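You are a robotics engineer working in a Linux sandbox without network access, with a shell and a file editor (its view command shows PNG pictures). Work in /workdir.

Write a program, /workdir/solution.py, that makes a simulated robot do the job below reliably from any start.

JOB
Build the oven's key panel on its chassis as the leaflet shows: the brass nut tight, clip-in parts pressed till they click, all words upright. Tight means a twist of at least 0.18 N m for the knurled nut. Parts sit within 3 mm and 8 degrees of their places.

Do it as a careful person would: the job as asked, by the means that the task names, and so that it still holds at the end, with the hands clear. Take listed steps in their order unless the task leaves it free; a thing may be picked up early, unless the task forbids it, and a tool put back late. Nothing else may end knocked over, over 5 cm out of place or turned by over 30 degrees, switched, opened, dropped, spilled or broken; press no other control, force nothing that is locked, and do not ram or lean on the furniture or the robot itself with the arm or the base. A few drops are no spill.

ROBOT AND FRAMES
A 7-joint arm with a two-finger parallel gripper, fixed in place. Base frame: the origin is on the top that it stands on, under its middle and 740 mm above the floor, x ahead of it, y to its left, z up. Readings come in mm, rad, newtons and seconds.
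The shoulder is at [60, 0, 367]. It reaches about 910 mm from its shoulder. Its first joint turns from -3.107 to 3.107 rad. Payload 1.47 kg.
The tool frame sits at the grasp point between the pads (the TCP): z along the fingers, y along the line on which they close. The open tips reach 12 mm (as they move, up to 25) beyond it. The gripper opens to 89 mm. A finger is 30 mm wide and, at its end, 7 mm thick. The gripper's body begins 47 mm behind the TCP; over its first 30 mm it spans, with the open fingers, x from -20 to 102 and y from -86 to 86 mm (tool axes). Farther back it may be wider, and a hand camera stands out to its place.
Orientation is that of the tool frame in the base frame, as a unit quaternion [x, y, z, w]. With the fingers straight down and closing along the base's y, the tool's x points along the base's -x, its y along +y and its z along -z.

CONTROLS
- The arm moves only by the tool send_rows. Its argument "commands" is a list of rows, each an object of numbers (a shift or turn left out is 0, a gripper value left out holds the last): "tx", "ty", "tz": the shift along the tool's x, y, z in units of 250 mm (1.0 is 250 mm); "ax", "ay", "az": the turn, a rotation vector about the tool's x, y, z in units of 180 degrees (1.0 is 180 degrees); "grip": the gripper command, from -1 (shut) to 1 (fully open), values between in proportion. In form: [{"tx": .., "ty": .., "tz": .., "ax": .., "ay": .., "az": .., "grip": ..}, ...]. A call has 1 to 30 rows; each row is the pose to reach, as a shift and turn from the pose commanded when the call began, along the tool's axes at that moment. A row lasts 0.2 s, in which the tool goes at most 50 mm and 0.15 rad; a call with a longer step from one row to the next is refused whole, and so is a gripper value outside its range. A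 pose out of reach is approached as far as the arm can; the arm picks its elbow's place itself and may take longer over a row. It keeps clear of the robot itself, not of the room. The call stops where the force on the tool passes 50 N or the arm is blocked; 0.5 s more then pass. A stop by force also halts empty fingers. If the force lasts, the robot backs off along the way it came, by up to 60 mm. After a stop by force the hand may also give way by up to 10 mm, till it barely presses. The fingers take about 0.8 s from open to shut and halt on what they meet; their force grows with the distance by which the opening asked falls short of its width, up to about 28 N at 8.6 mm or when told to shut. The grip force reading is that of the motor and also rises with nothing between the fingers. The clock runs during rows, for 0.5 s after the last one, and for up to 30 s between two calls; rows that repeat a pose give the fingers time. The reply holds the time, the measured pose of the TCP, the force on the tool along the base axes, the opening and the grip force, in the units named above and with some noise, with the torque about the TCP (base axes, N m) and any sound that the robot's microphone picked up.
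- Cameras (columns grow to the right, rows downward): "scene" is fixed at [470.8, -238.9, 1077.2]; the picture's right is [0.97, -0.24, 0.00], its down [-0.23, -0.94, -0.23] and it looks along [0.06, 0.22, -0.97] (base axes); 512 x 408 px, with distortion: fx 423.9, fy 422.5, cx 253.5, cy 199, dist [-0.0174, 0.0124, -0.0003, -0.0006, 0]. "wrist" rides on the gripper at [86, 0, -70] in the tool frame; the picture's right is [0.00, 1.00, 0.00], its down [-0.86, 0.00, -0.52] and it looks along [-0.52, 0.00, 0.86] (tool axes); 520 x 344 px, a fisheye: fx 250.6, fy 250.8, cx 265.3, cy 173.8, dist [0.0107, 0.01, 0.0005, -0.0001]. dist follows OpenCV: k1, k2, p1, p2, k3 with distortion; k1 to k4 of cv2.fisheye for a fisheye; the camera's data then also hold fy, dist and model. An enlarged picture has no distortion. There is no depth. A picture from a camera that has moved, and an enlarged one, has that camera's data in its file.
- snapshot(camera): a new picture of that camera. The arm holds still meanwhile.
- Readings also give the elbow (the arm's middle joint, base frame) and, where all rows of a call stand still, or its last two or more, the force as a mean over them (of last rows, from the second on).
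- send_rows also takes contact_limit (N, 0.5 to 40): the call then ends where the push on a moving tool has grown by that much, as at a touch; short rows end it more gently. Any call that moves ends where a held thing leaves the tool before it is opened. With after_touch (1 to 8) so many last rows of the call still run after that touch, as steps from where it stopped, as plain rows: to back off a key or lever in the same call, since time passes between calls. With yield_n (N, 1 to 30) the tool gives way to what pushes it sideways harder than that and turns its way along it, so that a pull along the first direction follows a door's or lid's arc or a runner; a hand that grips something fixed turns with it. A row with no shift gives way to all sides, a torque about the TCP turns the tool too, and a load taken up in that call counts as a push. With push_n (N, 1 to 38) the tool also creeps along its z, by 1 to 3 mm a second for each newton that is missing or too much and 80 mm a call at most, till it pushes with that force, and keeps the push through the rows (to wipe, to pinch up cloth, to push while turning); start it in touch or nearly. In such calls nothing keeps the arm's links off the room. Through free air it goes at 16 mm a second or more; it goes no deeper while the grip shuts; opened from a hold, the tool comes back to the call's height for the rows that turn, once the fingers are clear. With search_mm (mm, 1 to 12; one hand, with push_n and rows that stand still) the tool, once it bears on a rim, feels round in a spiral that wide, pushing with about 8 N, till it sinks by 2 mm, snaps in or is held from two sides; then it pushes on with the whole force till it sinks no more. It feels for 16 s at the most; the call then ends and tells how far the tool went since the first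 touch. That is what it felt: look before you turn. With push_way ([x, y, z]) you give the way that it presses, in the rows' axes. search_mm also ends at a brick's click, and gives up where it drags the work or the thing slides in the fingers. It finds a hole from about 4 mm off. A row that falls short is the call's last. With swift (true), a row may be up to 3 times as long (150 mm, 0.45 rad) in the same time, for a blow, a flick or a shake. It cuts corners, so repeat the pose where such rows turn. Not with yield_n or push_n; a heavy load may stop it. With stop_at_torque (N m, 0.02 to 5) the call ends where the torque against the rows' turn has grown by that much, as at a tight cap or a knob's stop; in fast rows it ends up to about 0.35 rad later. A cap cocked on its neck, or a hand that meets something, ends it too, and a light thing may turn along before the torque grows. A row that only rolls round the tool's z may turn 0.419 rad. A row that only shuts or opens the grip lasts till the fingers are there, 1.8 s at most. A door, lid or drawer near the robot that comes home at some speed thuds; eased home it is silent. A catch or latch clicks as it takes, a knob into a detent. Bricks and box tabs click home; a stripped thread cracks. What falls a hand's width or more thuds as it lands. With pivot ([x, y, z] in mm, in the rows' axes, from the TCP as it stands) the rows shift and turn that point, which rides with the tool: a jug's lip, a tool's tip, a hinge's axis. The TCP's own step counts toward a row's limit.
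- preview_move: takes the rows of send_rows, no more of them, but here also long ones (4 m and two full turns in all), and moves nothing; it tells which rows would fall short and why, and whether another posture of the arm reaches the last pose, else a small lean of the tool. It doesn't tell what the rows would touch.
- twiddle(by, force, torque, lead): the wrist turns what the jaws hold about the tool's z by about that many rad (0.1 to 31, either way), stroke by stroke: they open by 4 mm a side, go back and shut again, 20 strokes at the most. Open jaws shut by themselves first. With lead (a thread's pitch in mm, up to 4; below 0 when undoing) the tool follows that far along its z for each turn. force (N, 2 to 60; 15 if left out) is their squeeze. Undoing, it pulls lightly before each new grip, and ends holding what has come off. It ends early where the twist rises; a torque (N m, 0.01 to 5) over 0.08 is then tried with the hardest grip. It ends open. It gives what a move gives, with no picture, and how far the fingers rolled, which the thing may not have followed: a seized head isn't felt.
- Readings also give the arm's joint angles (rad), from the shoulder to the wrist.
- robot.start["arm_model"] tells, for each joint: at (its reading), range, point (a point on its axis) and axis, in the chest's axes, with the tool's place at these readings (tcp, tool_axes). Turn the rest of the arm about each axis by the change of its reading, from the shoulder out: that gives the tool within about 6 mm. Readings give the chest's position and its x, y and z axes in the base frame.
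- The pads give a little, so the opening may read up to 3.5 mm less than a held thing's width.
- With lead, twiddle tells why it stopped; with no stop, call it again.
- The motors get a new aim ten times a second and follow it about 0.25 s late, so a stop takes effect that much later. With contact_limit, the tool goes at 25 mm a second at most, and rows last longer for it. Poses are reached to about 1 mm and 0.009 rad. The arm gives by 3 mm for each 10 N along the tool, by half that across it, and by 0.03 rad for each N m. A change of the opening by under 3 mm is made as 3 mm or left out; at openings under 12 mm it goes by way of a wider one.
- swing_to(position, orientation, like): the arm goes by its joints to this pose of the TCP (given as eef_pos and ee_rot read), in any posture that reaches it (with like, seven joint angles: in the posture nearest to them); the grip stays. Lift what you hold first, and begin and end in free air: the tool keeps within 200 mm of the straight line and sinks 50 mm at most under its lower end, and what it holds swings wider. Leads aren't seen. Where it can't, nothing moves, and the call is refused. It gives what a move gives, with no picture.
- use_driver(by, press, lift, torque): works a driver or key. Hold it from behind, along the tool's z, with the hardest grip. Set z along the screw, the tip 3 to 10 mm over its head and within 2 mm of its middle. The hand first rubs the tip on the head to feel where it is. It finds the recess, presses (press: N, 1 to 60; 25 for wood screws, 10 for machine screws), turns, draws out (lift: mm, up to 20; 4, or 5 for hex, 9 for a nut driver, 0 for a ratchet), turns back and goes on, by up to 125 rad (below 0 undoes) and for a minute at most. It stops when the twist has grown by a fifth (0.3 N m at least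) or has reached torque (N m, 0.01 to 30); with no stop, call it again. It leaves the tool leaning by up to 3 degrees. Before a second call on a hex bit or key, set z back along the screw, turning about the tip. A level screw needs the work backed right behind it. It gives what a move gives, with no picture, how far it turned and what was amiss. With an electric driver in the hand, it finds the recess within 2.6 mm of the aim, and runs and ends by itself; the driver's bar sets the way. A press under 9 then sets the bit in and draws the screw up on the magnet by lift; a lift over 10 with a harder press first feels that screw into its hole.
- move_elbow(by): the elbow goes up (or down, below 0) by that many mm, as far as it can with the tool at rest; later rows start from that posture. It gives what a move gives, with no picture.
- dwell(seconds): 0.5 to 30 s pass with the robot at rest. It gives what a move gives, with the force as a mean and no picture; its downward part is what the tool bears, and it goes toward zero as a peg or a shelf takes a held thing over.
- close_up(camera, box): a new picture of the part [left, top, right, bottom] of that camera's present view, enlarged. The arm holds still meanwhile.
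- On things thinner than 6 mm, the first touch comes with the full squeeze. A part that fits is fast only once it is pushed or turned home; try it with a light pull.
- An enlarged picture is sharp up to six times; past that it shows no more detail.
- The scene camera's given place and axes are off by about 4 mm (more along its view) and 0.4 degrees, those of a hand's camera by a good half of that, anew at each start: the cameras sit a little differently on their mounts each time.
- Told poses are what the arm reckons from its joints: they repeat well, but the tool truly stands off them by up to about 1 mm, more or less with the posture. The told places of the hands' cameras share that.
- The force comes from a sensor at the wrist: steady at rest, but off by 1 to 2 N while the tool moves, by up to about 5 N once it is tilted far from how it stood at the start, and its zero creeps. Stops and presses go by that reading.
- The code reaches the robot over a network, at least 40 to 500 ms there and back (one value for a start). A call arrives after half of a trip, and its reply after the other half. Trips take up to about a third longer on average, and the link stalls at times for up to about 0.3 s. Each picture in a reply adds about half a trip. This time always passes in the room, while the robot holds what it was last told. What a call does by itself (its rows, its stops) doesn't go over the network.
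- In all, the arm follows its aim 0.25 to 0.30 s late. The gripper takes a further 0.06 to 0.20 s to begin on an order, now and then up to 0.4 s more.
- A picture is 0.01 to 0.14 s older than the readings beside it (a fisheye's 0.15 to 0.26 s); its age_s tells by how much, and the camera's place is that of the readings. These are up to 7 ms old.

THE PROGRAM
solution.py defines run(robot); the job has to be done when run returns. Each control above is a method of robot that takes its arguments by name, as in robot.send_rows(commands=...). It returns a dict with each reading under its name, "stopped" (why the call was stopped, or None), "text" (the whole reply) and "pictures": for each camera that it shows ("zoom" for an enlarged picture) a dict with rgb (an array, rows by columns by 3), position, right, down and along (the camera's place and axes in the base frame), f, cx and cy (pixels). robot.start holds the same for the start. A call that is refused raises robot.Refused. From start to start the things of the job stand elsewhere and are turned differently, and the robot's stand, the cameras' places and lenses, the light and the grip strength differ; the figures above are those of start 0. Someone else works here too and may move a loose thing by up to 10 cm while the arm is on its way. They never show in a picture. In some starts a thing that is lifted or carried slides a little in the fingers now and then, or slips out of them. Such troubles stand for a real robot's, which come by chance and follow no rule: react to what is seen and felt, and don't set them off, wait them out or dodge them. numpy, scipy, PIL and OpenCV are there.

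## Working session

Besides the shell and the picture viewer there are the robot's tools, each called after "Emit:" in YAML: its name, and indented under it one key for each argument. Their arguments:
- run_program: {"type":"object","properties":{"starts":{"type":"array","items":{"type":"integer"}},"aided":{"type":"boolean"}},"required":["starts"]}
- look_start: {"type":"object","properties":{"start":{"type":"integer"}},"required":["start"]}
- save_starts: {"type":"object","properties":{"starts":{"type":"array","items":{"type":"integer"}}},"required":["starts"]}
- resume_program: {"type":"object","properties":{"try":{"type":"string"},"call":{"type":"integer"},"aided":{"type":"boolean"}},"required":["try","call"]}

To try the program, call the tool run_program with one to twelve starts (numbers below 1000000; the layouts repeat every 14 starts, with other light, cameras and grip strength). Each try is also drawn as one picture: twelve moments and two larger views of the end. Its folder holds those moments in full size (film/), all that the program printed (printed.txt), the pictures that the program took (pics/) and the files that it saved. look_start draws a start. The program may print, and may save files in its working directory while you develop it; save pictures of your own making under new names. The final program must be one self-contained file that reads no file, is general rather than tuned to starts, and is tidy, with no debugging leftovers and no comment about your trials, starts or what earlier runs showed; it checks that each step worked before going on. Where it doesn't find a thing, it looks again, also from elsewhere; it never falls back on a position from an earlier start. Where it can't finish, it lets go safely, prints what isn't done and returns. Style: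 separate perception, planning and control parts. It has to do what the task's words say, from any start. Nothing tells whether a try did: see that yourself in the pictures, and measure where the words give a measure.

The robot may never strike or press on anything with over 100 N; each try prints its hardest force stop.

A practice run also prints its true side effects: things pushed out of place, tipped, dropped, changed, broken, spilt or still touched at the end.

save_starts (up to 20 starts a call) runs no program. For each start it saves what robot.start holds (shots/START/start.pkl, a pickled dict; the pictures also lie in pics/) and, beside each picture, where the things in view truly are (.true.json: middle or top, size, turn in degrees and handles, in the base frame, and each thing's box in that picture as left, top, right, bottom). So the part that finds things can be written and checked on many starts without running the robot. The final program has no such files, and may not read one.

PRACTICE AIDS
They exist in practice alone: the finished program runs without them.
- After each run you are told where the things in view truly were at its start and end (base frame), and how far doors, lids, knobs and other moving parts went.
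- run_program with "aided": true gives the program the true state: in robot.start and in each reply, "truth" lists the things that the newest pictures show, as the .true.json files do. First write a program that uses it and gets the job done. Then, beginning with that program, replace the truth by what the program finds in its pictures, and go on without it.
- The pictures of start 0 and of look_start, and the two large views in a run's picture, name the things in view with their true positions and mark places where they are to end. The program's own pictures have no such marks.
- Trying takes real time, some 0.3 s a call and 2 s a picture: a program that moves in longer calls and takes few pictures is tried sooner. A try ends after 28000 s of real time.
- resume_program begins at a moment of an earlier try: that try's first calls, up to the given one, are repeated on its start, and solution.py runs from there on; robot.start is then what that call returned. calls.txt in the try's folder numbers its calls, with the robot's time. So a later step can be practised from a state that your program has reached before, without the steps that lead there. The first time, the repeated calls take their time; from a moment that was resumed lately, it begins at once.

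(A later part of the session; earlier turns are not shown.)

View /workdir/v/a.png

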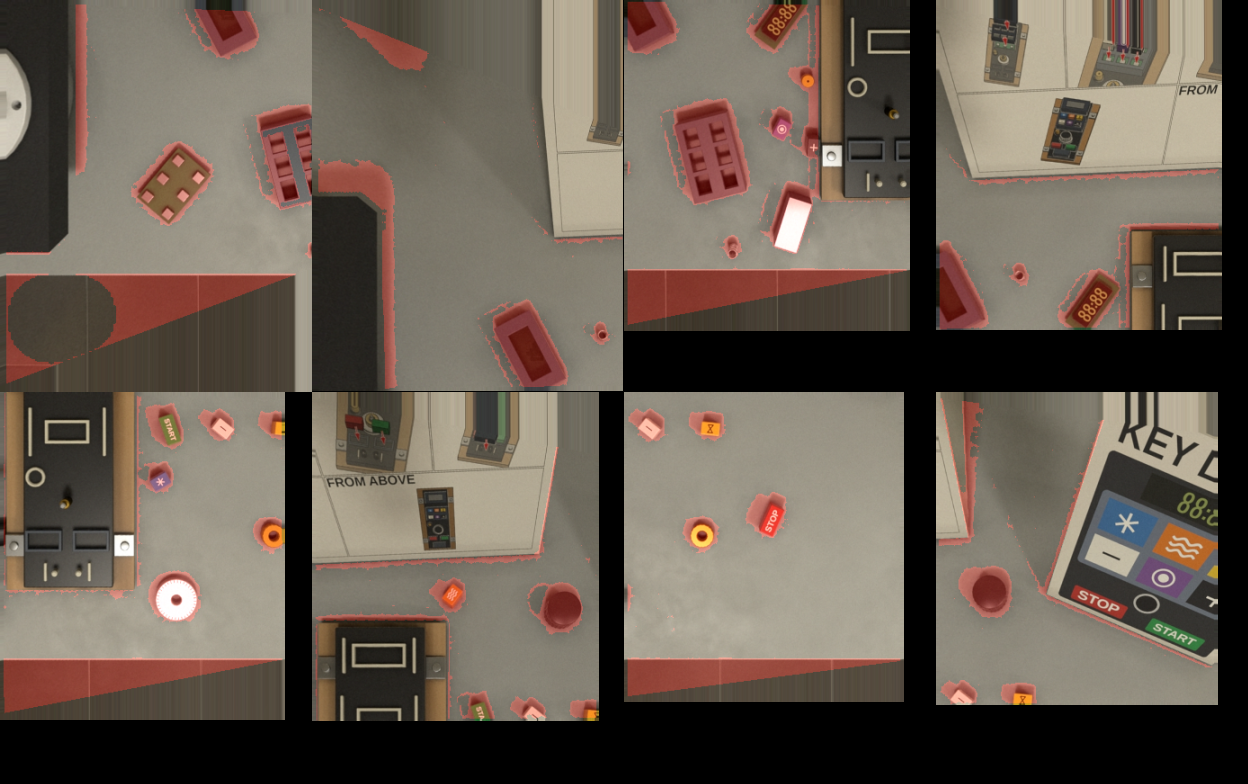

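```bash
cd /workdir && ls src dev && wc -l src/*.py && cat src/00_head.py src/10_geometry.py src/20_product.py
```

```text
dev:
base.py
ch.pkl
e1.py
e2.py
e3.py
e4.py
e5.py
faces.pkl
hooks.py
lib.py
m_ch.py
m_p.py
rect.py
scenes.pkl
t1.py
t2.py
t3.py
t4.py
t5.py
t6.py
t7.py

src:
00_head.py
10_geometry.py
20_product.py
30_view.py
32_fit.py
34_find.py
50_kinematics.py
70_arm.py
   15 src/00_head.py
  204 src/10_geometry.py
  228 src/20_product.py
   96 src/30_view.py
  103 src/32_fit.py
  169 src/34_find.py
   55 src/50_kinematics.py
   88 src/70_arm.py
  958 total
"""Builds the microwave oven key panel on its chassis, in the order of the leaflet.

Lengths are in mm, angles in rad unless a name says otherwise, poses are 4x4 matrices.
The file has five parts: geometry, product data, perception, planning and control.
"""
import itertools
import re
from dataclasses import dataclass, field

import cv2
import numpy as np
from scipy import ndimage
from scipy.optimize import least_squares, linear_sum_assignment
from scipy.spatial.transform import Rotation


# =============================================================================
# Geometry
# =============================================================================

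UP = np.array([0.0, 0.0, 1.0])


def unit(v):
    v = np.asarray(v, float)
    return v / np.maximum(np.linalg.norm(v, axis=-1, keepdims=True), 1e-12)


def wrap(angle, period=2 * np.pi):
    return (angle + period / 2) % period - period / 2


def pose(position=(0, 0, 0), turn=(0, 0, 0)):
    """Pose from a position and a rotation vector."""
    T = np.eye(4)
    T[:3, :3] = cv2.Rodrigues(np.array(turn, float))[0]
    T[:3, 3] = position
    return T


def flat_pose(x, y, z=0.0, yaw=0.0):
    return pose((x, y, z), (0, 0, yaw))


def inverse(T):
    out = np.eye(4)
    out[:3, :3] = T[:3, :3].T
    out[:3, 3] = -T[:3, :3].T @ T[:3, 3]
    return out


def apply(T, points):
    return np.asarray(points, float) @ T[:3, :3].T + T[:3, 3]


def shifted(T, by):
    out = T.copy()
    out[:3, 3] += by
    return out


def turn_of(T):
    return Rotation.from_matrix(T[:3, :3]).as_rotvec()


def yaw_of(T):
    return np.arctan2(T[1, 0], T[0, 0])


def heading(yaw):
    return np.array([np.cos(yaw), np.sin(yaw), 0.0])


def tool_pose(position, yaw, pitch=0.0, roll=0.0):
    """Fingers down with the camera side towards yaw; a positive pitch swings the tips that way."""
    return flat_pose(*position, yaw) @ pose(turn=(np.pi + roll, 0, 0)) @ pose(turn=(0, pitch, 0))


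class Shape:
    """A thing as the camera sees it: short pieces of its edges, round walls, and solids that hide them."""

    def __init__(self):
        self.pieces, self.walls, self.blocks, self.posts = [], [], [], []

    def edge(self, a, b, face1, face2, bevel=0.0, weight=1.0, tone=0, step=4.0):
        """A straight convex edge between two faces; tone is +1 for a light thing on a dark ground."""
        a, b = np.array(a, float), np.array(b, float)
        length = np.linalg.norm(b - a)
        count = max(1, int(round(length / step)))
        for share in (np.arange(count) + 0.5) / count:
            middle = (a + b) / 2 + (b - a) * (share - 0.5) * (1 - min(2.0 / length, 0.4))
            self.pieces.append(np.r_[middle, (b - a) / length, face1, face2, 0.4 * length / count, bevel, weight, tone])
        return self

    def rim(self, size, z, up, at=(0, 0), inward=False, **look):
        """The four edges of a rectangle at height z; up is +1 on a top face, -1 on a bottom face."""
        half, centre = np.array(size) / 2, np.r_[at, z]
        for axis, side in itertools.product((0, 1), (-1, 1)):
            out, along = np.eye(3)[axis] * side, np.eye(3)[1 - axis] * half[1 - axis]
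            middle = centre + out * half[axis]
            self.edge(middle - along, middle + along, UP * up, -out if inward else out, **look)
        return self

    def block(self, size, z0, z1, at=(0, 0)):
        half = np.array(size) / 2
        self.blocks.append(np.r_[np.array(at) - half, z0, np.array(at) + half, z1])
        return self

    def box(self, size, z0, z1, at=(0, 0), solid=True, **look):
        self.rim(size, z1, 1, at, **look).rim(size, z0, -1, at, **look)
        if z1 - z0 > 3.5:
            for sx, sy in itertools.product((-1, 1), (-1, 1)):
                corner = np.array(at) + np.array(size) * (sx, sy) / 2
                self.edge(np.r_[corner, z0], np.r_[corner, z1], (sx, 0, 0), (0, sy, 0), **look)
        return self.block(size, z0, z1, at) if solid else self

    def collar(self, outer, inner, z0, z1, at=(0, 0), **look):
        """A rectangular wall round an opening."""
        self.box(outer, z0, z1, at, solid=False, **look)
        self.rim(inner, z1, 1, at, True, **look).rim(inner, z0, -1, at, True, **look)
        for axis, side in itertools.product((0, 1), (-1, 1)):
            size, shift = list(outer), np.zeros(2)
            size[axis] = (outer[axis] - inner[axis]) / 2
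            shift[axis] = side * (outer[axis] + inner[axis]) / 4
            self.block(size, z0, z1, np.array(at) + shift)
        return self

    def circle(self, radius, z, face1, face2, at=(0, 0), bevel=0.0, weight=1.0, tone=0, count=24):
        """A round edge between two faces whose normals are given as (outward, upward)."""
        for angle in np.arange(count) * 2 * np.pi / count:
            out = heading(angle)
            faces = [unit(out * face[0] + UP * face[1]) for face in (face1, face2)]
            self.pieces.append(np.r_[np.r_[at, z] + out * radius, np.cross(UP, out), faces[0], faces[1],
                                     min(2.4 / count, 0.1) * radius, bevel, weight, tone])
        return self

    def turned(self, profile, at=(0, 0), **look):
        """A turned body; its profile of (radius, z) runs from the underside over the outside to the top."""
        profile = np.array(profile, float)
        steps = np.diff(profile, axis=0)
        faces = unit(np.c_[steps[:, 1], -steps[:, 0]])
        for (radius, z), face1, face2 in zip(profile[1:-1], faces[:-1], faces[1:]):
            if face1[0] * face2[1] - face1[1] * face2[0] > 0.05:
                self.circle(radius, z, face1, face2, at, **look)
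        for (r0, z0), (r1, z1) in zip(profile[:-1], profile[1:]):
            if abs(r1 - r0) < 1e-6 and z1 - z0 > 2:
                self.posts.append(np.r_[at, r0, z0, z1])
                self.walls.append(np.r_[at, r0, z0, z1, look.get("weight", 1.0), look.get("tone", 0)])
        return self

    def add(self, other, at=(0, 0, 0), edges=True):
        """Take in another shape, shifted; without its edges it only hides things."""
        at = np.array(at, float)
        if edges:
            self.pieces += [np.r_[p[:3] + at, p[3:]] for p in other.pieces]
            self.walls += [w + np.r_[at[:2], 0, at[2], at[2], 0, 0] for w in other.walls]
        self.blocks += [b + np.r_[at, at] for b in other.blocks]
        self.posts += [p + np.r_[at[:2], 0, at[2], at[2]] for p in other.posts]
        return self

    def hides(self, points, eye, margin=-0.15):
        """Which points a solid, grown by margin, hides from the eye."""
        hidden = np.zeros(len(points), bool)
        ray = eye - points
        ray = np.where(np.abs(ray) < 1e-9, 1e-9, ray)
        if self.blocks:
            blocks = np.array(self.blocks)
            t0 = (blocks[None, :, :3] - margin - points[:, None]) / ray[:, None]
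            t1 = (blocks[None, :, 3:] + margin - points[:, None]) / ray[:, None]
            enter, leave = np.minimum(t0, t1).max(2), np.maximum(t0, t1).min(2)
            hidden |= ((enter < leave) & (leave > 0) & (enter < 1)).any(1)
        for x, y, radius, z0, z1 in self.posts:
            t0, t1 = (z0 - margin - points[:, 2]) / ray[:, 2], (z1 + margin - points[:, 2]) / ray[:, 2]
            first, last = np.maximum(np.minimum(t0, t1), 0), np.minimum(np.maximum(t0, t1), 1)
            offset = points[:, :2] - (x, y)
            nearest = np.clip(-(offset * ray[:, :2]).sum(1) / (ray[:, :2] ** 2).sum(1), first, last)
            hidden |= (first < last) & (np.linalg.norm(offset + ray[:, :2] * nearest[:, None], axis=1) < radius + margin)
        return hidden

    def seen_from(self, eye, cull=True):
        """The edge pieces as seen from the eye (in the shape's frame); hidden ones get no weight or are left out."""
        rows = list(self.pieces)
        for x, y, radius, z0, z1, weight, tone in self.walls:
            towards = np.arctan2(eye[1] - y, eye[0] - x)
            spread = np.arccos(min(radius / max(np.hypot(eye[0] - x, eye[1] - y), 1e-6), 1.0))
            count = max(1, int(round((z1 - z0) / 3)))
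            for side, k in itertools.product((-1, 1), range(count)):
                out = heading(towards + side * spread)
                along = np.cross(UP, out)
                rows.append(np.r_[np.r_[x, y, z0 + (z1 - z0) * (k + 0.5) / count] + out * radius, UP, unit(out + along),
                                  unit(out - along), 0.4 * (z1 - z0) / count, 0.0, weight * (spread > 0.9), tone])
        rows = np.array(rows)
        points, tangent, face1, face2 = (rows[:, k:k + 3] for k in (0, 3, 6, 9))
        half, bevel, weight, tone = rows[:, 12:].T
        view = unit(eye - points)
        facing = np.c_[(face1 * view).sum(1), (face2 * view).sum(1)]
        outline = facing.min(1) < 0.0
        out = unit(np.cross(tangent, view))
        out *= np.where(((face1 + face2) * out).sum(1) < 0, -1.0, 1.0)[:, None]
        weight = weight * np.where(outline, 1.0, np.where(facing.min(1) < 0.15, 0.5, 0.3))
        weight = weight * (facing.max(1) > 0.15) * (np.abs((tangent * view).sum(1)) < 0.93)
        weight = weight * ~self.hides(points, eye)
        points = points + bevel[:, None] * (np.where(outline[:, None], out, unit(face1 + face2)) - face1 - face2)
        edges = Edges(points, tangent * half[:, None], out, weight, tone * outline, outline)
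        return edges.pick(weight > 0) if cull else edges


@dataclass
class Edges:
    points: np.ndarray
    span: np.ndarray
    out: np.ndarray
    weight: np.ndarray
    tone: np.ndarray
    outline: np.ndarray

    def pick(self, which):
        return Edges(*(values[which] for values in vars(self).values()))



# =============================================================================
# Product data: the parts, the chassis and the leaflet's steps
# =============================================================================
# A part's frame has its origin in the middle of its underside and x the way its words read.
# The chassis' frame has its origin in the middle of the plate's top and y towards the display.

PLATE_HEIGHT, WOOD_SIZE = 24.6, (139.5, 278.5)
DISPLAY_Y, KEYS_Y, WELLS_Y, OPEN_Y = 101.7, 33.67, -81.34, -114.37
BEEPER_AT, SHAFT_AT = (-34.0, -14.36), (0.0, -40.35)
KEY_PITCH = (26.0, 14.5)
UP_FACE = (0, 1)
KEY_PLACES = [(i * KEY_PITCH[0], j * KEY_PITCH[1]) for j in (1, -1) for i in (-1, 0, 1)]


@dataclass(eq=False)
class Body:
    """What parts of one build have in common."""
    size: tuple
    shape: Shape
    entry: float         # how far above home it first meets its guides
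    tips: float          # height of the finger tips over its underside while it is fitted
    round: bool = False
    deck: float = None   # height of the face that has its outline, if that is not its top

    def __post_init__(self):
        self.deck = self.deck or self.size[2]

    def outline(self, grow=0.0, z=0.0, step=3.0):
        """Points round the body's footprint."""
        a, b = self.size[0] / 2 + grow, self.size[1] / 2 + grow
        if self.round:
            angles = np.linspace(0, 2 * np.pi, int(2 * np.pi * a / step) + 4, endpoint=False)
            return np.c_[a * np.cos(angles), a * np.sin(angles), 0 * angles + z]
        xs, ys = np.linspace(-a, a, int(2 * a / step) + 2), np.linspace(-b, b, int(2 * b / step) + 2)
        return np.array([(x, y, z) for x in xs for y in (-b, b)] + [(x, y, z) for x in (-a, a) for y in ys[1:-1]])

    def corners(self, grow=0.0):
        a, b = self.size[0] / 2 + grow, self.size[1] / 2 + grow
        return np.array(list(itertools.product((-a, a), (-b, b), (0, self.size[2]))))


@dataclass(eq=False)
class Part:
    name: str
    body: Body
    colour: tuple              # red, green and blue, with the table's grey as one
    seat: tuple                # its origin on the chassis when it is home
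    mark: np.ndarray = None    # what is printed on its top
    worded: bool = False
    clips: bool = True
    turn: float = 0.0          # heading of the hand on the chassis while a round part is fitted


MARK_SCALE = 4    # pixels of a mark to the mm


def stroke_mark(size, strokes, width, light=True):
    """A printed sign, drawn from strokes; rows run with y."""
    fine = 8 * MARK_SCALE
    image = np.zeros((size[1] * fine, size[0] * fine), np.uint8)
    lines = [np.round((np.array(stroke) + np.array(size) / 2) * fine).astype(np.int32) for stroke in strokes]
    cv2.polylines(image, lines, False, 255, int(width * fine))
    return cv2.resize(image, None, fx=1 / 8, fy=1 / 8, interpolation=cv2.INTER_AREA) * np.float32(1 if light else -1)


LETTERS = {
    "S": [[(1, .8), (.75, 1), (.25, 1), (0, .78), (.2, .56), (.8, .44), (1, .22), (.75, 0), (.25, 0), (0, .2)]],
    "T": [[(0, 1), (1, 1)], [(.5, 1), (.5, 0)]],
    "O": [[(0, .3), (0, .7), (.28, 1), (.72, 1), (1, .7), (1, .3), (.72, 0), (.28, 0), (0, .3)]],
    "P": [[(0, 0), (0, 1), (.75, 1), (1, .8), (1, .6), (.75, .4), (0, .4)]],
    "A": [[(0, 0), (.5, 1), (1, 0)], [(.15, .3), (.85, .3)]],
    "R": [[(0, 0), (0, 1), (.7, 1), (.92, .82), (.92, .62), (.7, .45), (0, .45)], [(.55, .45), (1, 0)]],
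    "E": [[(1, 0), (0, 0), (0, 1), (1, 1)], [(0, .5), (.9, .5)]],
    "N": [[(0, 0), (0, 1), (1, 0), (1, 1)]],
}


def word_mark(word, spans, height):
    width = 0.19 * height
    strokes = [(left + width / 2, (width - height) / 2) + np.array(stroke) * (right - left - width, height - width)
               for letter, (left, right) in zip(word, spans) for stroke in LETTERS[letter]]
    return stroke_mark((int(spans[-1][1]) * 2 + 2, 10), strokes, width)


def cap_marks():
    """The signs on the six small caps, in the order of the key card."""
    around, along = np.linspace(0, 2 * np.pi, 25), np.linspace(-5.7, 5.7, 25)
    circle = np.c_[np.cos(around), np.sin(around)]
    signs = [([[4.2 * circle[k], -4.2 * circle[k]] for k in (2, 6, 10)], True),
             ([np.c_[along, y + 0.7 * np.sin(along * 1.26)] for y in (-2.8, 0, 2.8)], True),
             ([[(-2.7, 4.2), (2.7, 4.2), (-2.7, -4.2), (2.7, -4.2), (-2.7, 4.2)]], False),
             ([[(-3.5, 0), (3.5, 0)]], False),
             ([radius * circle for radius in (4.4, 1.8, 1.0, 0.3)], True),
             ([[(-3.5, 0), (3.5, 0)], [(0, -3.5), (0, 3.5)]], True)]
    return [stroke_mark((15, 10), strokes, 1.1, light) for strokes, light in signs]


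def washer_shape(radius, bore, height, chamfer):
    shape = Shape().turned([(bore + 1, 0), (radius - chamfer, 0), (radius, chamfer), (radius, height - chamfer),
                            (radius - chamfer, height), (bore + 1, height), (bore, height - 1), (bore, 1), (bore + 1, 0)])
    shape.posts.pop()
    return shape


def peg_shape(radius, height, foot, head, **look):
    return Shape().turned([(0, 0), (radius - foot, 0), (radius, foot), (radius, height - head),
                           (radius - head, height), (0, height)], **look)


def spring_shape():
    shape = Shape().turned([(0, 0), (5.4, 0), (5.4, 13.5), (0, 13.5)], count=16)
    return shape.circle(4.2, 13.5, UP_FACE, (-1, 0), count=16)


def key_shape(size):
    return Shape().box(size[:2], 0, size[2], bevel=0.5)


def display_board_shape():
    shape = Shape().box((66, 28), 6.9, 8.5, bevel=0.3)
    return shape.box((49.5, 18.8), 8.5, 16.4, bevel=0.3).box((50, 18), 0, 6.9, bevel=0.3)


def switch_board_shape():
    shape = Shape().box((72, 47), 6.9, 8.5, bevel=0.3).box((40, 18), 0, 6.9, bevel=0.3)
    for at in KEY_PLACES:
        shape.rim((10, 10), 12, 1, at, bevel=0.4, step=5).block((10, 10), 8.5, 12, at)
    return shape


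def frame_shape():
    shape = Shape().box((88, 58), 0, 18, bevel=0.5)
    for at in KEY_PLACES:
        shape.rim((20.8, 14.8), 18, 1, at, inward=True, bevel=0.3, step=5)
    return shape


def cover_shape():
    return Shape().box((84, 44), 0, 20, bevel=0.4).rim((56.5, 24.4), 20, 1, inward=True, weight=2.0)


def chassis_shape():
    shape = Shape().box((95, 264), -11.6, 0, bevel=1.0, step=9, weight=0.3).block(WOOD_SIZE, -PLATE_HEIGHT, -11.6)
    shape.collar((56.7, 24.7), (50.5, 18.5), 0, 4.9, (0, DISPLAY_Y), tone=1, bevel=0.75)
    shape.collar((46.7, 24.7), (40.5, 18.5), 0, 4.9, (0, KEYS_Y), tone=1, bevel=0.75)
    for side in (-1, 1):
        for x, y, length in ((37.2, DISPLAY_Y, 37.2), (39.2, KEYS_Y, 51.2), (23.2, OPEN_Y, 19.3)):
            shape.box((3, length), 0, 4.9, (side * x, y), tone=1, bevel=1.06)
        shape.collar((38.65, 22.65), (32.5, 16.55), 0, 6, (side * 25, WELLS_Y), bevel=0.75)
        shape.turned([(0, 0), (3.05, 0), (3.05, 8.8), (1.85, 10), (0, 10)], (side * 12.5, OPEN_Y), tone=1, count=12)
    shape.turned([(7.22, 0), (9.45, 0), (10.35, 0.9), (10.35, 3.1), (9.45, 4), (8.12, 4), (7.22, 3.1), (7.22, 1.2), (8, 0)],
                 BEEPER_AT, tone=1)
    shape.turned([(0, 0), (5, 0), (5, 17.1), (3.4, 18.7), (3, 18.7), (3, 26.3), (1.8, 27.5), (0, 27.5)], SHAFT_AT,
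                 count=16, weight=0.5)
    return shape


def leaflet_shape():
    """A leaning sheet's frame has its origin in the middle of its foot and y up the sheet."""
    shape = Shape().rim((421, 298), 0, 1, (0, 149), step=12).block((421, 298), -3, 0, (0, 149))
    for x, y0 in ((-202, 8), (-101, 95), (1, 8), (103, 95), (204, 8)):
        shape.edge((x, y0, 0), (x, 270, 0), UP, (1, 0, 0), step=15, weight=0.5)
    return shape.rim((34, 67), 0, 1, (104, 46), step=6)


def card_shape():
    shape = Shape().rim((201, 201), 0, 1, (0, 100), step=12).block((201, 201), -3, 0, (0, 100))
    return shape.rim((178, 160), 0, 1, (0, 88), step=10).rim((164, 76), 0, 1, (0, 99), step=10, weight=0.5)


SHEET_LEAN = pose(turn=(np.radians(60), 0, 0))
# Each sheet's shape, and where it may stand: a middle in the chassis' frame, a distance and an angle.
SHEETS = [(leaflet_shape(), (0, 230), 110, 16), (card_shape(), (380, 230), 170, 50)]
ROBOT_STAND = Shape().block((400, 346), 68, 102, (-59, 43)).block((320, 230), 0, 70, (-50, 10))


def leaflet_steps():
    """The parts in the order in which the leaflet has them fitted."""
    gold, green, slate = (1.05, 0.78, 0.24), (0.30, 0.68, 0.38), (0.46, 0.50, 0.58)
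    beeper = Body((14, 14, 13), peg_shape(7, 13.3, 0.8, 0.6).circle(1.4, 13.3, UP_FACE, UP_FACE, count=8, weight=3),
                  4, 5.5, round=True)
    switch_board = Body((72, 47, 12), switch_board_shape(), 4.9, 2.5, deck=8.5)
    display_board = Body((66, 28, 16.4), display_board_shape(), 4.9, 2.5, deck=8.5)
    ring = Body((46, 46, 7.6), washer_shape(23.1, 5.35, 7.6, 0.85), 18.7, 1.8, round=True)
    spring = Body((11, 11, 14), spring_shape(), 10, 6.5, round=True)
    nut = Body((25.5, 25.5, 9), washer_shape(12.65, 5.26, 9.2, 0.8), 11, 2.0, round=True)
    frame = Body((88, 58, 18), frame_shape(), 4.9, 6)
    cover = Body((84, 44, 20), cover_shape(), 4.9, 9)
    cap = Body((20, 14, 16), key_shape((20, 14, 16)), 6, 8)
    key = Body((32, 16, 17), key_shape((32, 16, 17)), 6, 9.5)
    bar = Body((56, 26, 18), key_shape((56, 26, 18)), 14, 9)
    knob = Body((36, 36, 21), peg_shape(18.1, 21.3, 0.8, 0.1), 10, 7, round=True)
    caps = {"blue": (0.38, 0.70, 1.08), "orange": (1.33, 0.74, 0.27), "yellow": (1.36, 1.16, 0.33),
            "white": (1.33, 1.33, 1.28), "purple": (0.78, 0.52, 0.93), "black": (0.27, 0.27, 0.27)}
    colon = stroke_mark((4, 14), [[(0, y - 0.1), (0, y + 0.1)] for y in (1.2, -4.45)], 2.0)
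    start = word_mark("START", [(-12.5, -8), (-7.6, -3.1), (-3.2, 1.8), (2.6, 7.4), (7.8, 12.3)], 5.4)
    stop = word_mark("STOP", [(-12.4, -7), (-6.4, -1), (-0.7, 5.8), (6.7, 12)], 6.4)
    opens = word_mark("OPEN", [(-14.8, -7.4), (-6.1, -0.1), (1.1, 7.1), (8.3, 14.7)], 7.4)
    return [
        Part("beeper", beeper, gold, (*BEEPER_AT, 0)),
        Part("switch board", switch_board, green, (0, KEYS_Y, 0)),
        Part("display board", display_board, green, (0, DISPLAY_Y, 0), colon, worded=True),
        Part("scale ring", ring, (1.3, 1.3, 1.3), (*SHAFT_AT, 0), clips=False, turn=np.radians(-75)),
        Part("left spring", spring, (0.7, 0.7, 0.7), (-12.5, OPEN_Y, 0), clips=False),
        Part("right spring", spring, (0.7, 0.7, 0.7), (12.5, OPEN_Y, 0), clips=False),
        Part("knurled nut", nut, gold, (*SHAFT_AT, 7.6), clips=False),
        Part("key frame", frame, slate, (0, KEYS_Y, 0)),
        Part("display cover", cover, slate, (0, DISPLAY_Y, 0)),
        *[Part(f"{name} cap", cap, colour, (x, KEYS_Y + y, 12), mark)
          for (name, colour), (x, y), mark in zip(caps.items(), KEY_PLACES, cap_marks())],
        Part("START key", key, (0.36, 0.88, 0.45), (25, WELLS_Y, 0), start, worded=True),
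        Part("STOP key", key, (1.12, 0.33, 0.30), (-25, WELLS_Y, 0), stop, worded=True),
        Part("OPEN key", bar, slate, (0, OPEN_Y, 0), opens, worded=True),
        Part("timer knob", knob, (0.3, 0.3, 0.3), (*SHAFT_AT, 9)),
    ]


# The hand, in the tool frame.

FULL_OPENING = 89.0
FINGER_WIDTH, FINGER_END, FINGER_BODY = 30.0, 7.0, 13.0


def tip_reach(opening):
    """How far the finger tips stand beyond the TCP; the fingers swing on links as they shut."""
    return np.sqrt(55.0 ** 2 - (opening / 2 - 9.0) ** 2) - 30.0
```

```bash
cd /workdir && cat src/30_view.py src/32_fit.py
```

```text
# =============================================================================
# Perception: pictures and the fitting of shapes to them
# =============================================================================

class View:
    """A picture with its camera's pose in the base frame."""

    def __init__(self, picture, correction=np.eye(4)):
        self.rgb = np.asarray(picture["rgb"], np.float32)
        self.told = np.eye(4)
        self.told[:3, :3] = Rotation.from_matrix(np.c_[picture["right"], picture["down"], picture["along"]]).as_matrix()
        self.told[:3, 3] = picture["position"]
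        self.pose = self.told @ correction
        self.focal = np.array([picture["f"], picture.get("fy", picture["f"])], float)
        self.centre = np.array([picture["cx"], picture["cy"]], float)
        self.model, self.dist = picture.get("model"), picture.get("dist")
        self.size = np.array(self.rgb.shape[1::-1])
        self.shade = np.sqrt(self.rgb + 12.0)
        self.grain_cache = {}

    def grain(self, blur):
        """Where the picture has edges and how they run: (cos, sin) of twice the normal's angle, spread by blur."""
        if blur not in self.grain_cache:
            soft = cv2.GaussianBlur(self.shade, (0, 0), 0.8)
            dx, dy = (cv2.Sobel(soft, cv2.CV_32F, order, 1 - order, scale=0.125) for order in (1, 0))
            grain = np.dstack([(dx * dx - dy * dy).sum(2), 2 * (dx * dy).sum(2)])
            power = np.linalg.norm(grain, axis=2, keepdims=True)
            grain *= np.sqrt(power) / (power + 0.01) / (np.sqrt(power) + 0.25)
            self.grain_cache[blur] = cv2.GaussianBlur(grain, (0, 0), blur) * max(1.0, 0.6 * blur)
        return self.grain_cache[blur]

    def pixels(self, points):
        """Pixels of points given in the camera's frame."""
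        xy, depth = points[..., :2], points[..., 2:]
        if self.model == "fisheye":
            radius = np.maximum(np.linalg.norm(xy, axis=-1, keepdims=True), 1e-9)
            angle = np.arctan2(radius, depth)
            xy = xy / radius * angle * (1 + sum(k * angle ** (2 * i + 2) for i, k in enumerate(self.dist)))
        else:
            xy = xy / np.maximum(depth, 1e-3)
            if self.model == "radial":
                square = np.minimum((xy ** 2).sum(-1, keepdims=True), 1.0)
                xy = xy * (1 + self.dist[0] * square + self.dist[1] * square ** 2)
        return xy * self.focal + self.centre

    def project(self, points):
        return self.pixels(apply(inverse(self.pose), points))

    def shows(self, pixels, border=4):
        return ((pixels > border) & (pixels < self.size - 1 - border)).all(-1)

    def sample(self, pixels, image=None):
        image = self.rgb if image is None else image
        grid = np.asarray(pixels, np.float32).reshape(-1, pixels.shape[-2], 2)
        values = cv2.remap(image, grid, None, cv2.INTER_LINEAR, borderMode=cv2.BORDER_REPLICATE)
        return values.reshape(pixels.shape[:-1] + image.shape[2:])

    def flat(self, plane, xs, ys, image=None):
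        """The picture as it falls on the plane z = 0 of a pose, with a row for each y, and where it has pixels."""
        x, y = np.meshgrid(xs, ys)
        pixels = self.project(apply(plane, np.dstack([x, y, 0 * x])))
        return self.sample(pixels, image), self.shows(pixels, 1)

    def edge_pixels(self, edges, in_camera):
        """Middles, half spans and outward normals of edge pieces in the picture."""
        middle = self.pixels(apply(in_camera, edges.points))
        span = self.pixels(apply(in_camera, edges.points + edges.span)) - middle
        normal = unit(span[:, ::-1] * (1, -1))
        outward = self.pixels(apply(in_camera, edges.points + 0.3 * edges.out)) - middle
        return middle, span, normal * np.where((normal * outward).sum(1) < 0, -1.0, 1.0)[:, None]


class Matches:
    """For each edge piece, the few steps in colour that the picture shows across it."""

    def __init__(self, view, edges, in_camera, reach):
        self.view, self.edges = view, edges
        self.middle, span, self.normal = view.edge_pixels(edges, in_camera)
        across = np.arange(-np.ceil(reach) - 3, np.ceil(reach) + 3.1, 0.5)
        grid = (self.middle[:, None, None] + np.linspace(-1, 1, 7)[None, :, None, None] * span[:, None, None]
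                + across[None, None, :, None] * self.normal[:, None, None])
        slope = ndimage.gaussian_filter1d(view.sample(grid, view.shade).mean(1), 1.8, axis=1, order=1) * 2
        strength = np.linalg.norm(slope, axis=2)
        strength *= slope.sum(2) * edges.tone[:, None] <= 0
        before, here, after = strength[:, :-2], strength[:, 1:-1], strength[:, 2:]
        peak = (here > before) & (here >= after) & (np.abs(across[1:-1]) <= reach)
        place = across[1:-1] + 0.25 * (after - before) / np.maximum(2 * here - before - after, 1e-6)
        best = np.argsort(-here * peak, axis=1)[:, :3]
        self.offset = np.take_along_axis(place, best, 1)
        self.strength = np.take_along_axis(here * peak, best, 1)

    def misses(self, in_camera, points=None):
        """How far each piece lies from where it was sought, along its normal, in pixels."""
        points = self.edges.points if points is None else points
        return ((self.view.pixels(apply(in_camera, points)) - self.middle) * self.normal).sum(1)


@dataclass
class Fit:
    pose: np.ndarray
    score: float     # share of the edges in sight that the picture bears out
    seen: float      # share of the edges facing the camera that are in sight


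def edges_in_sight(shape, T, view, covers=(), margin=1.0):
    """The edges of a shape at pose T that the view shows, and their share; covers are (shape, pose) pairs."""
    edges = shape.seen_from(apply(inverse(T), view.pose[:3, 3]))
    points = apply(T, edges.points)
    keep = view.shows(view.project(points))
    for cover, place in covers:
        back = inverse(place)
        keep &= ~cover.hides(apply(back, points), apply(back, view.pose[:3, 3]), margin)
    return edges.pick(keep), edges.weight[keep].sum() / max(edges.weight.sum(), 1e-9)


def solve_edges(sights, place, slack, rounds):
    """Gauss-Newton on values that place(values, index) turns into a shape's pose in each camera.

    sights(values) gives (view, edges) pairs, slack is the prior's deviation for each value, and
    rounds lists (reach, spread) in pixels. Returns the values and the share of edges that agree.
    """
    slack = np.array(slack, float)
    values, score = np.zeros(len(slack)), 0.0
    for reach, spread in rounds:
        found = [(index, Matches(view, edges, place(values, index), reach))
                 for index, (view, edges) in enumerate(sights(values)) if len(edges.points) > 5]
        if not found:
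            return values, 0.0
        misses = lambda v: np.concatenate([matches.misses(place(v, index)) for index, matches in found])
        start = misses(values)
        slopes = np.stack([(misses(values + step) - start) * 1e3 for step in np.diag(slack) * 1e-3], 1)
        offset = np.concatenate([matches.offset for _, matches in found])
        strength = np.concatenate([matches.strength for _, matches in found])
        weight = np.concatenate([matches.edges.weight for _, matches in found])
        clear = strength ** 2 / (strength ** 2 + 0.15 ** 2)
        change, rows = np.zeros(len(slack)), np.arange(len(start))
        for _ in range(6):
            close = 1 / (1 + ((offset - (start + slopes @ change)[:, None]) / spread) ** 2) ** 2
            best = np.argmax(np.sqrt(strength) * clear * close, axis=1)
            trust = weight * (clear * close)[rows, best]
            normal = slopes.T @ (slopes * trust[:, None]) + np.eye(len(slack))
            change = np.linalg.solve(normal, slopes.T @ (trust * (offset[rows, best] - start)) - values / slack)
        values, score = values + change * slack, trust.sum() / weight.sum()
    return values, score


def refine(shape, views, guess, slack, covers=(), rounds=((8, 4), (5, 2), (3, 1.5))):
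    """Fit a shape's pose; slack is how far it may shift along and turn about its own axes."""
    at = lambda values: guess @ pose(values[:3], values[3:])
    cameras = [inverse(view.pose) for view in views]
    values, score = solve_edges(lambda v: [(view, edges_in_sight(shape, at(v), view, covers)[0]) for view in views],
                                lambda v, index: cameras[index] @ at(v), slack, rounds)
    return Fit(at(values), score, max(edges_in_sight(shape, at(values), view, covers)[1] for view in views))


def search(shape, view, guesses, shifts, blur, covers=(), count=1):
    """The best few of the guessed poses, each tried at all the shifts (base frame); blur is in pixels."""
    camera, scores = inverse(view.pose), np.zeros((len(guesses), len(shifts)))
    offsets = (shifts @ camera[:3, :3].T).astype(np.float32)
    for index, guess in enumerate(guesses):
        edges, _ = edges_in_sight(shape, guess, view, covers)
        if len(edges.points) > 5:
            edges = edges.pick(np.unique(np.linspace(0, len(edges.points) - 1, 90).astype(int)))
            x, y = view.edge_pixels(edges, camera @ guess)[2].T
            pixels = view.pixels(apply(camera @ guess, edges.points).astype(np.float32) + offsets[:, None])
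            grain = view.sample(pixels, view.grain(blur))
            agreement = np.maximum(grain[..., 0] * (x * x - y * y) + grain[..., 1] * 2 * x * y, 0)
            scores[index] = agreement @ edges.weight / edges.weight.sum()
    best = []
    while len(best) < count and (not best or scores.max() > 0):
        i, j = np.unravel_index(np.argmax(scores), scores.shape)
        best.append(shifted(guesses[i], shifts[j]))
        scores[:, np.linalg.norm(shifts - shifts[j], axis=1) < 4] = 0
    return best


def grid(reach, step, axes=((1, 0, 0), (0, 1, 0))):
    """Shifts that fill a disc in the plane of two axes."""
    line = np.arange(-np.floor(reach / step), np.floor(reach / step) + 1) * step
    flat = np.array(list(itertools.product(line, line)))
    return flat[np.linalg.norm(flat, axis=1) <= reach] @ np.array(axes, float)


def calibrate(shape, views, guess):
    """Where the hand camera truly sits and where the chassis is, from views taken at several headings."""
    slack = [3, 3, 3, 0.006, 0.006, 0.006, 10, 10, 0.3, 0.002, 0.002, 0.05] + [0.2, 0.2, 0.2] * len(views)
    mount = lambda v: pose(v[:3], v[3:6])
    at = lambda v: guess @ pose(v[6:9], v[9:12])
    camera = lambda v, index: shifted(views[index].told @ mount(v), v[12 + 3 * index:15 + 3 * index])

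    def sights(values):
        for index, view in enumerate(views):
            view.pose = camera(values, index)
            yield view, edges_in_sight(shape, at(values), view)[0]

    values, score = solve_edges(sights, lambda v, index: inverse(camera(v, index)) @ at(v), slack,
                                ((22, 14), (16, 8), (10, 4), (5, 2), (3, 1.5)))
    return mount(values), Fit(at(values), score, 1.0)
```

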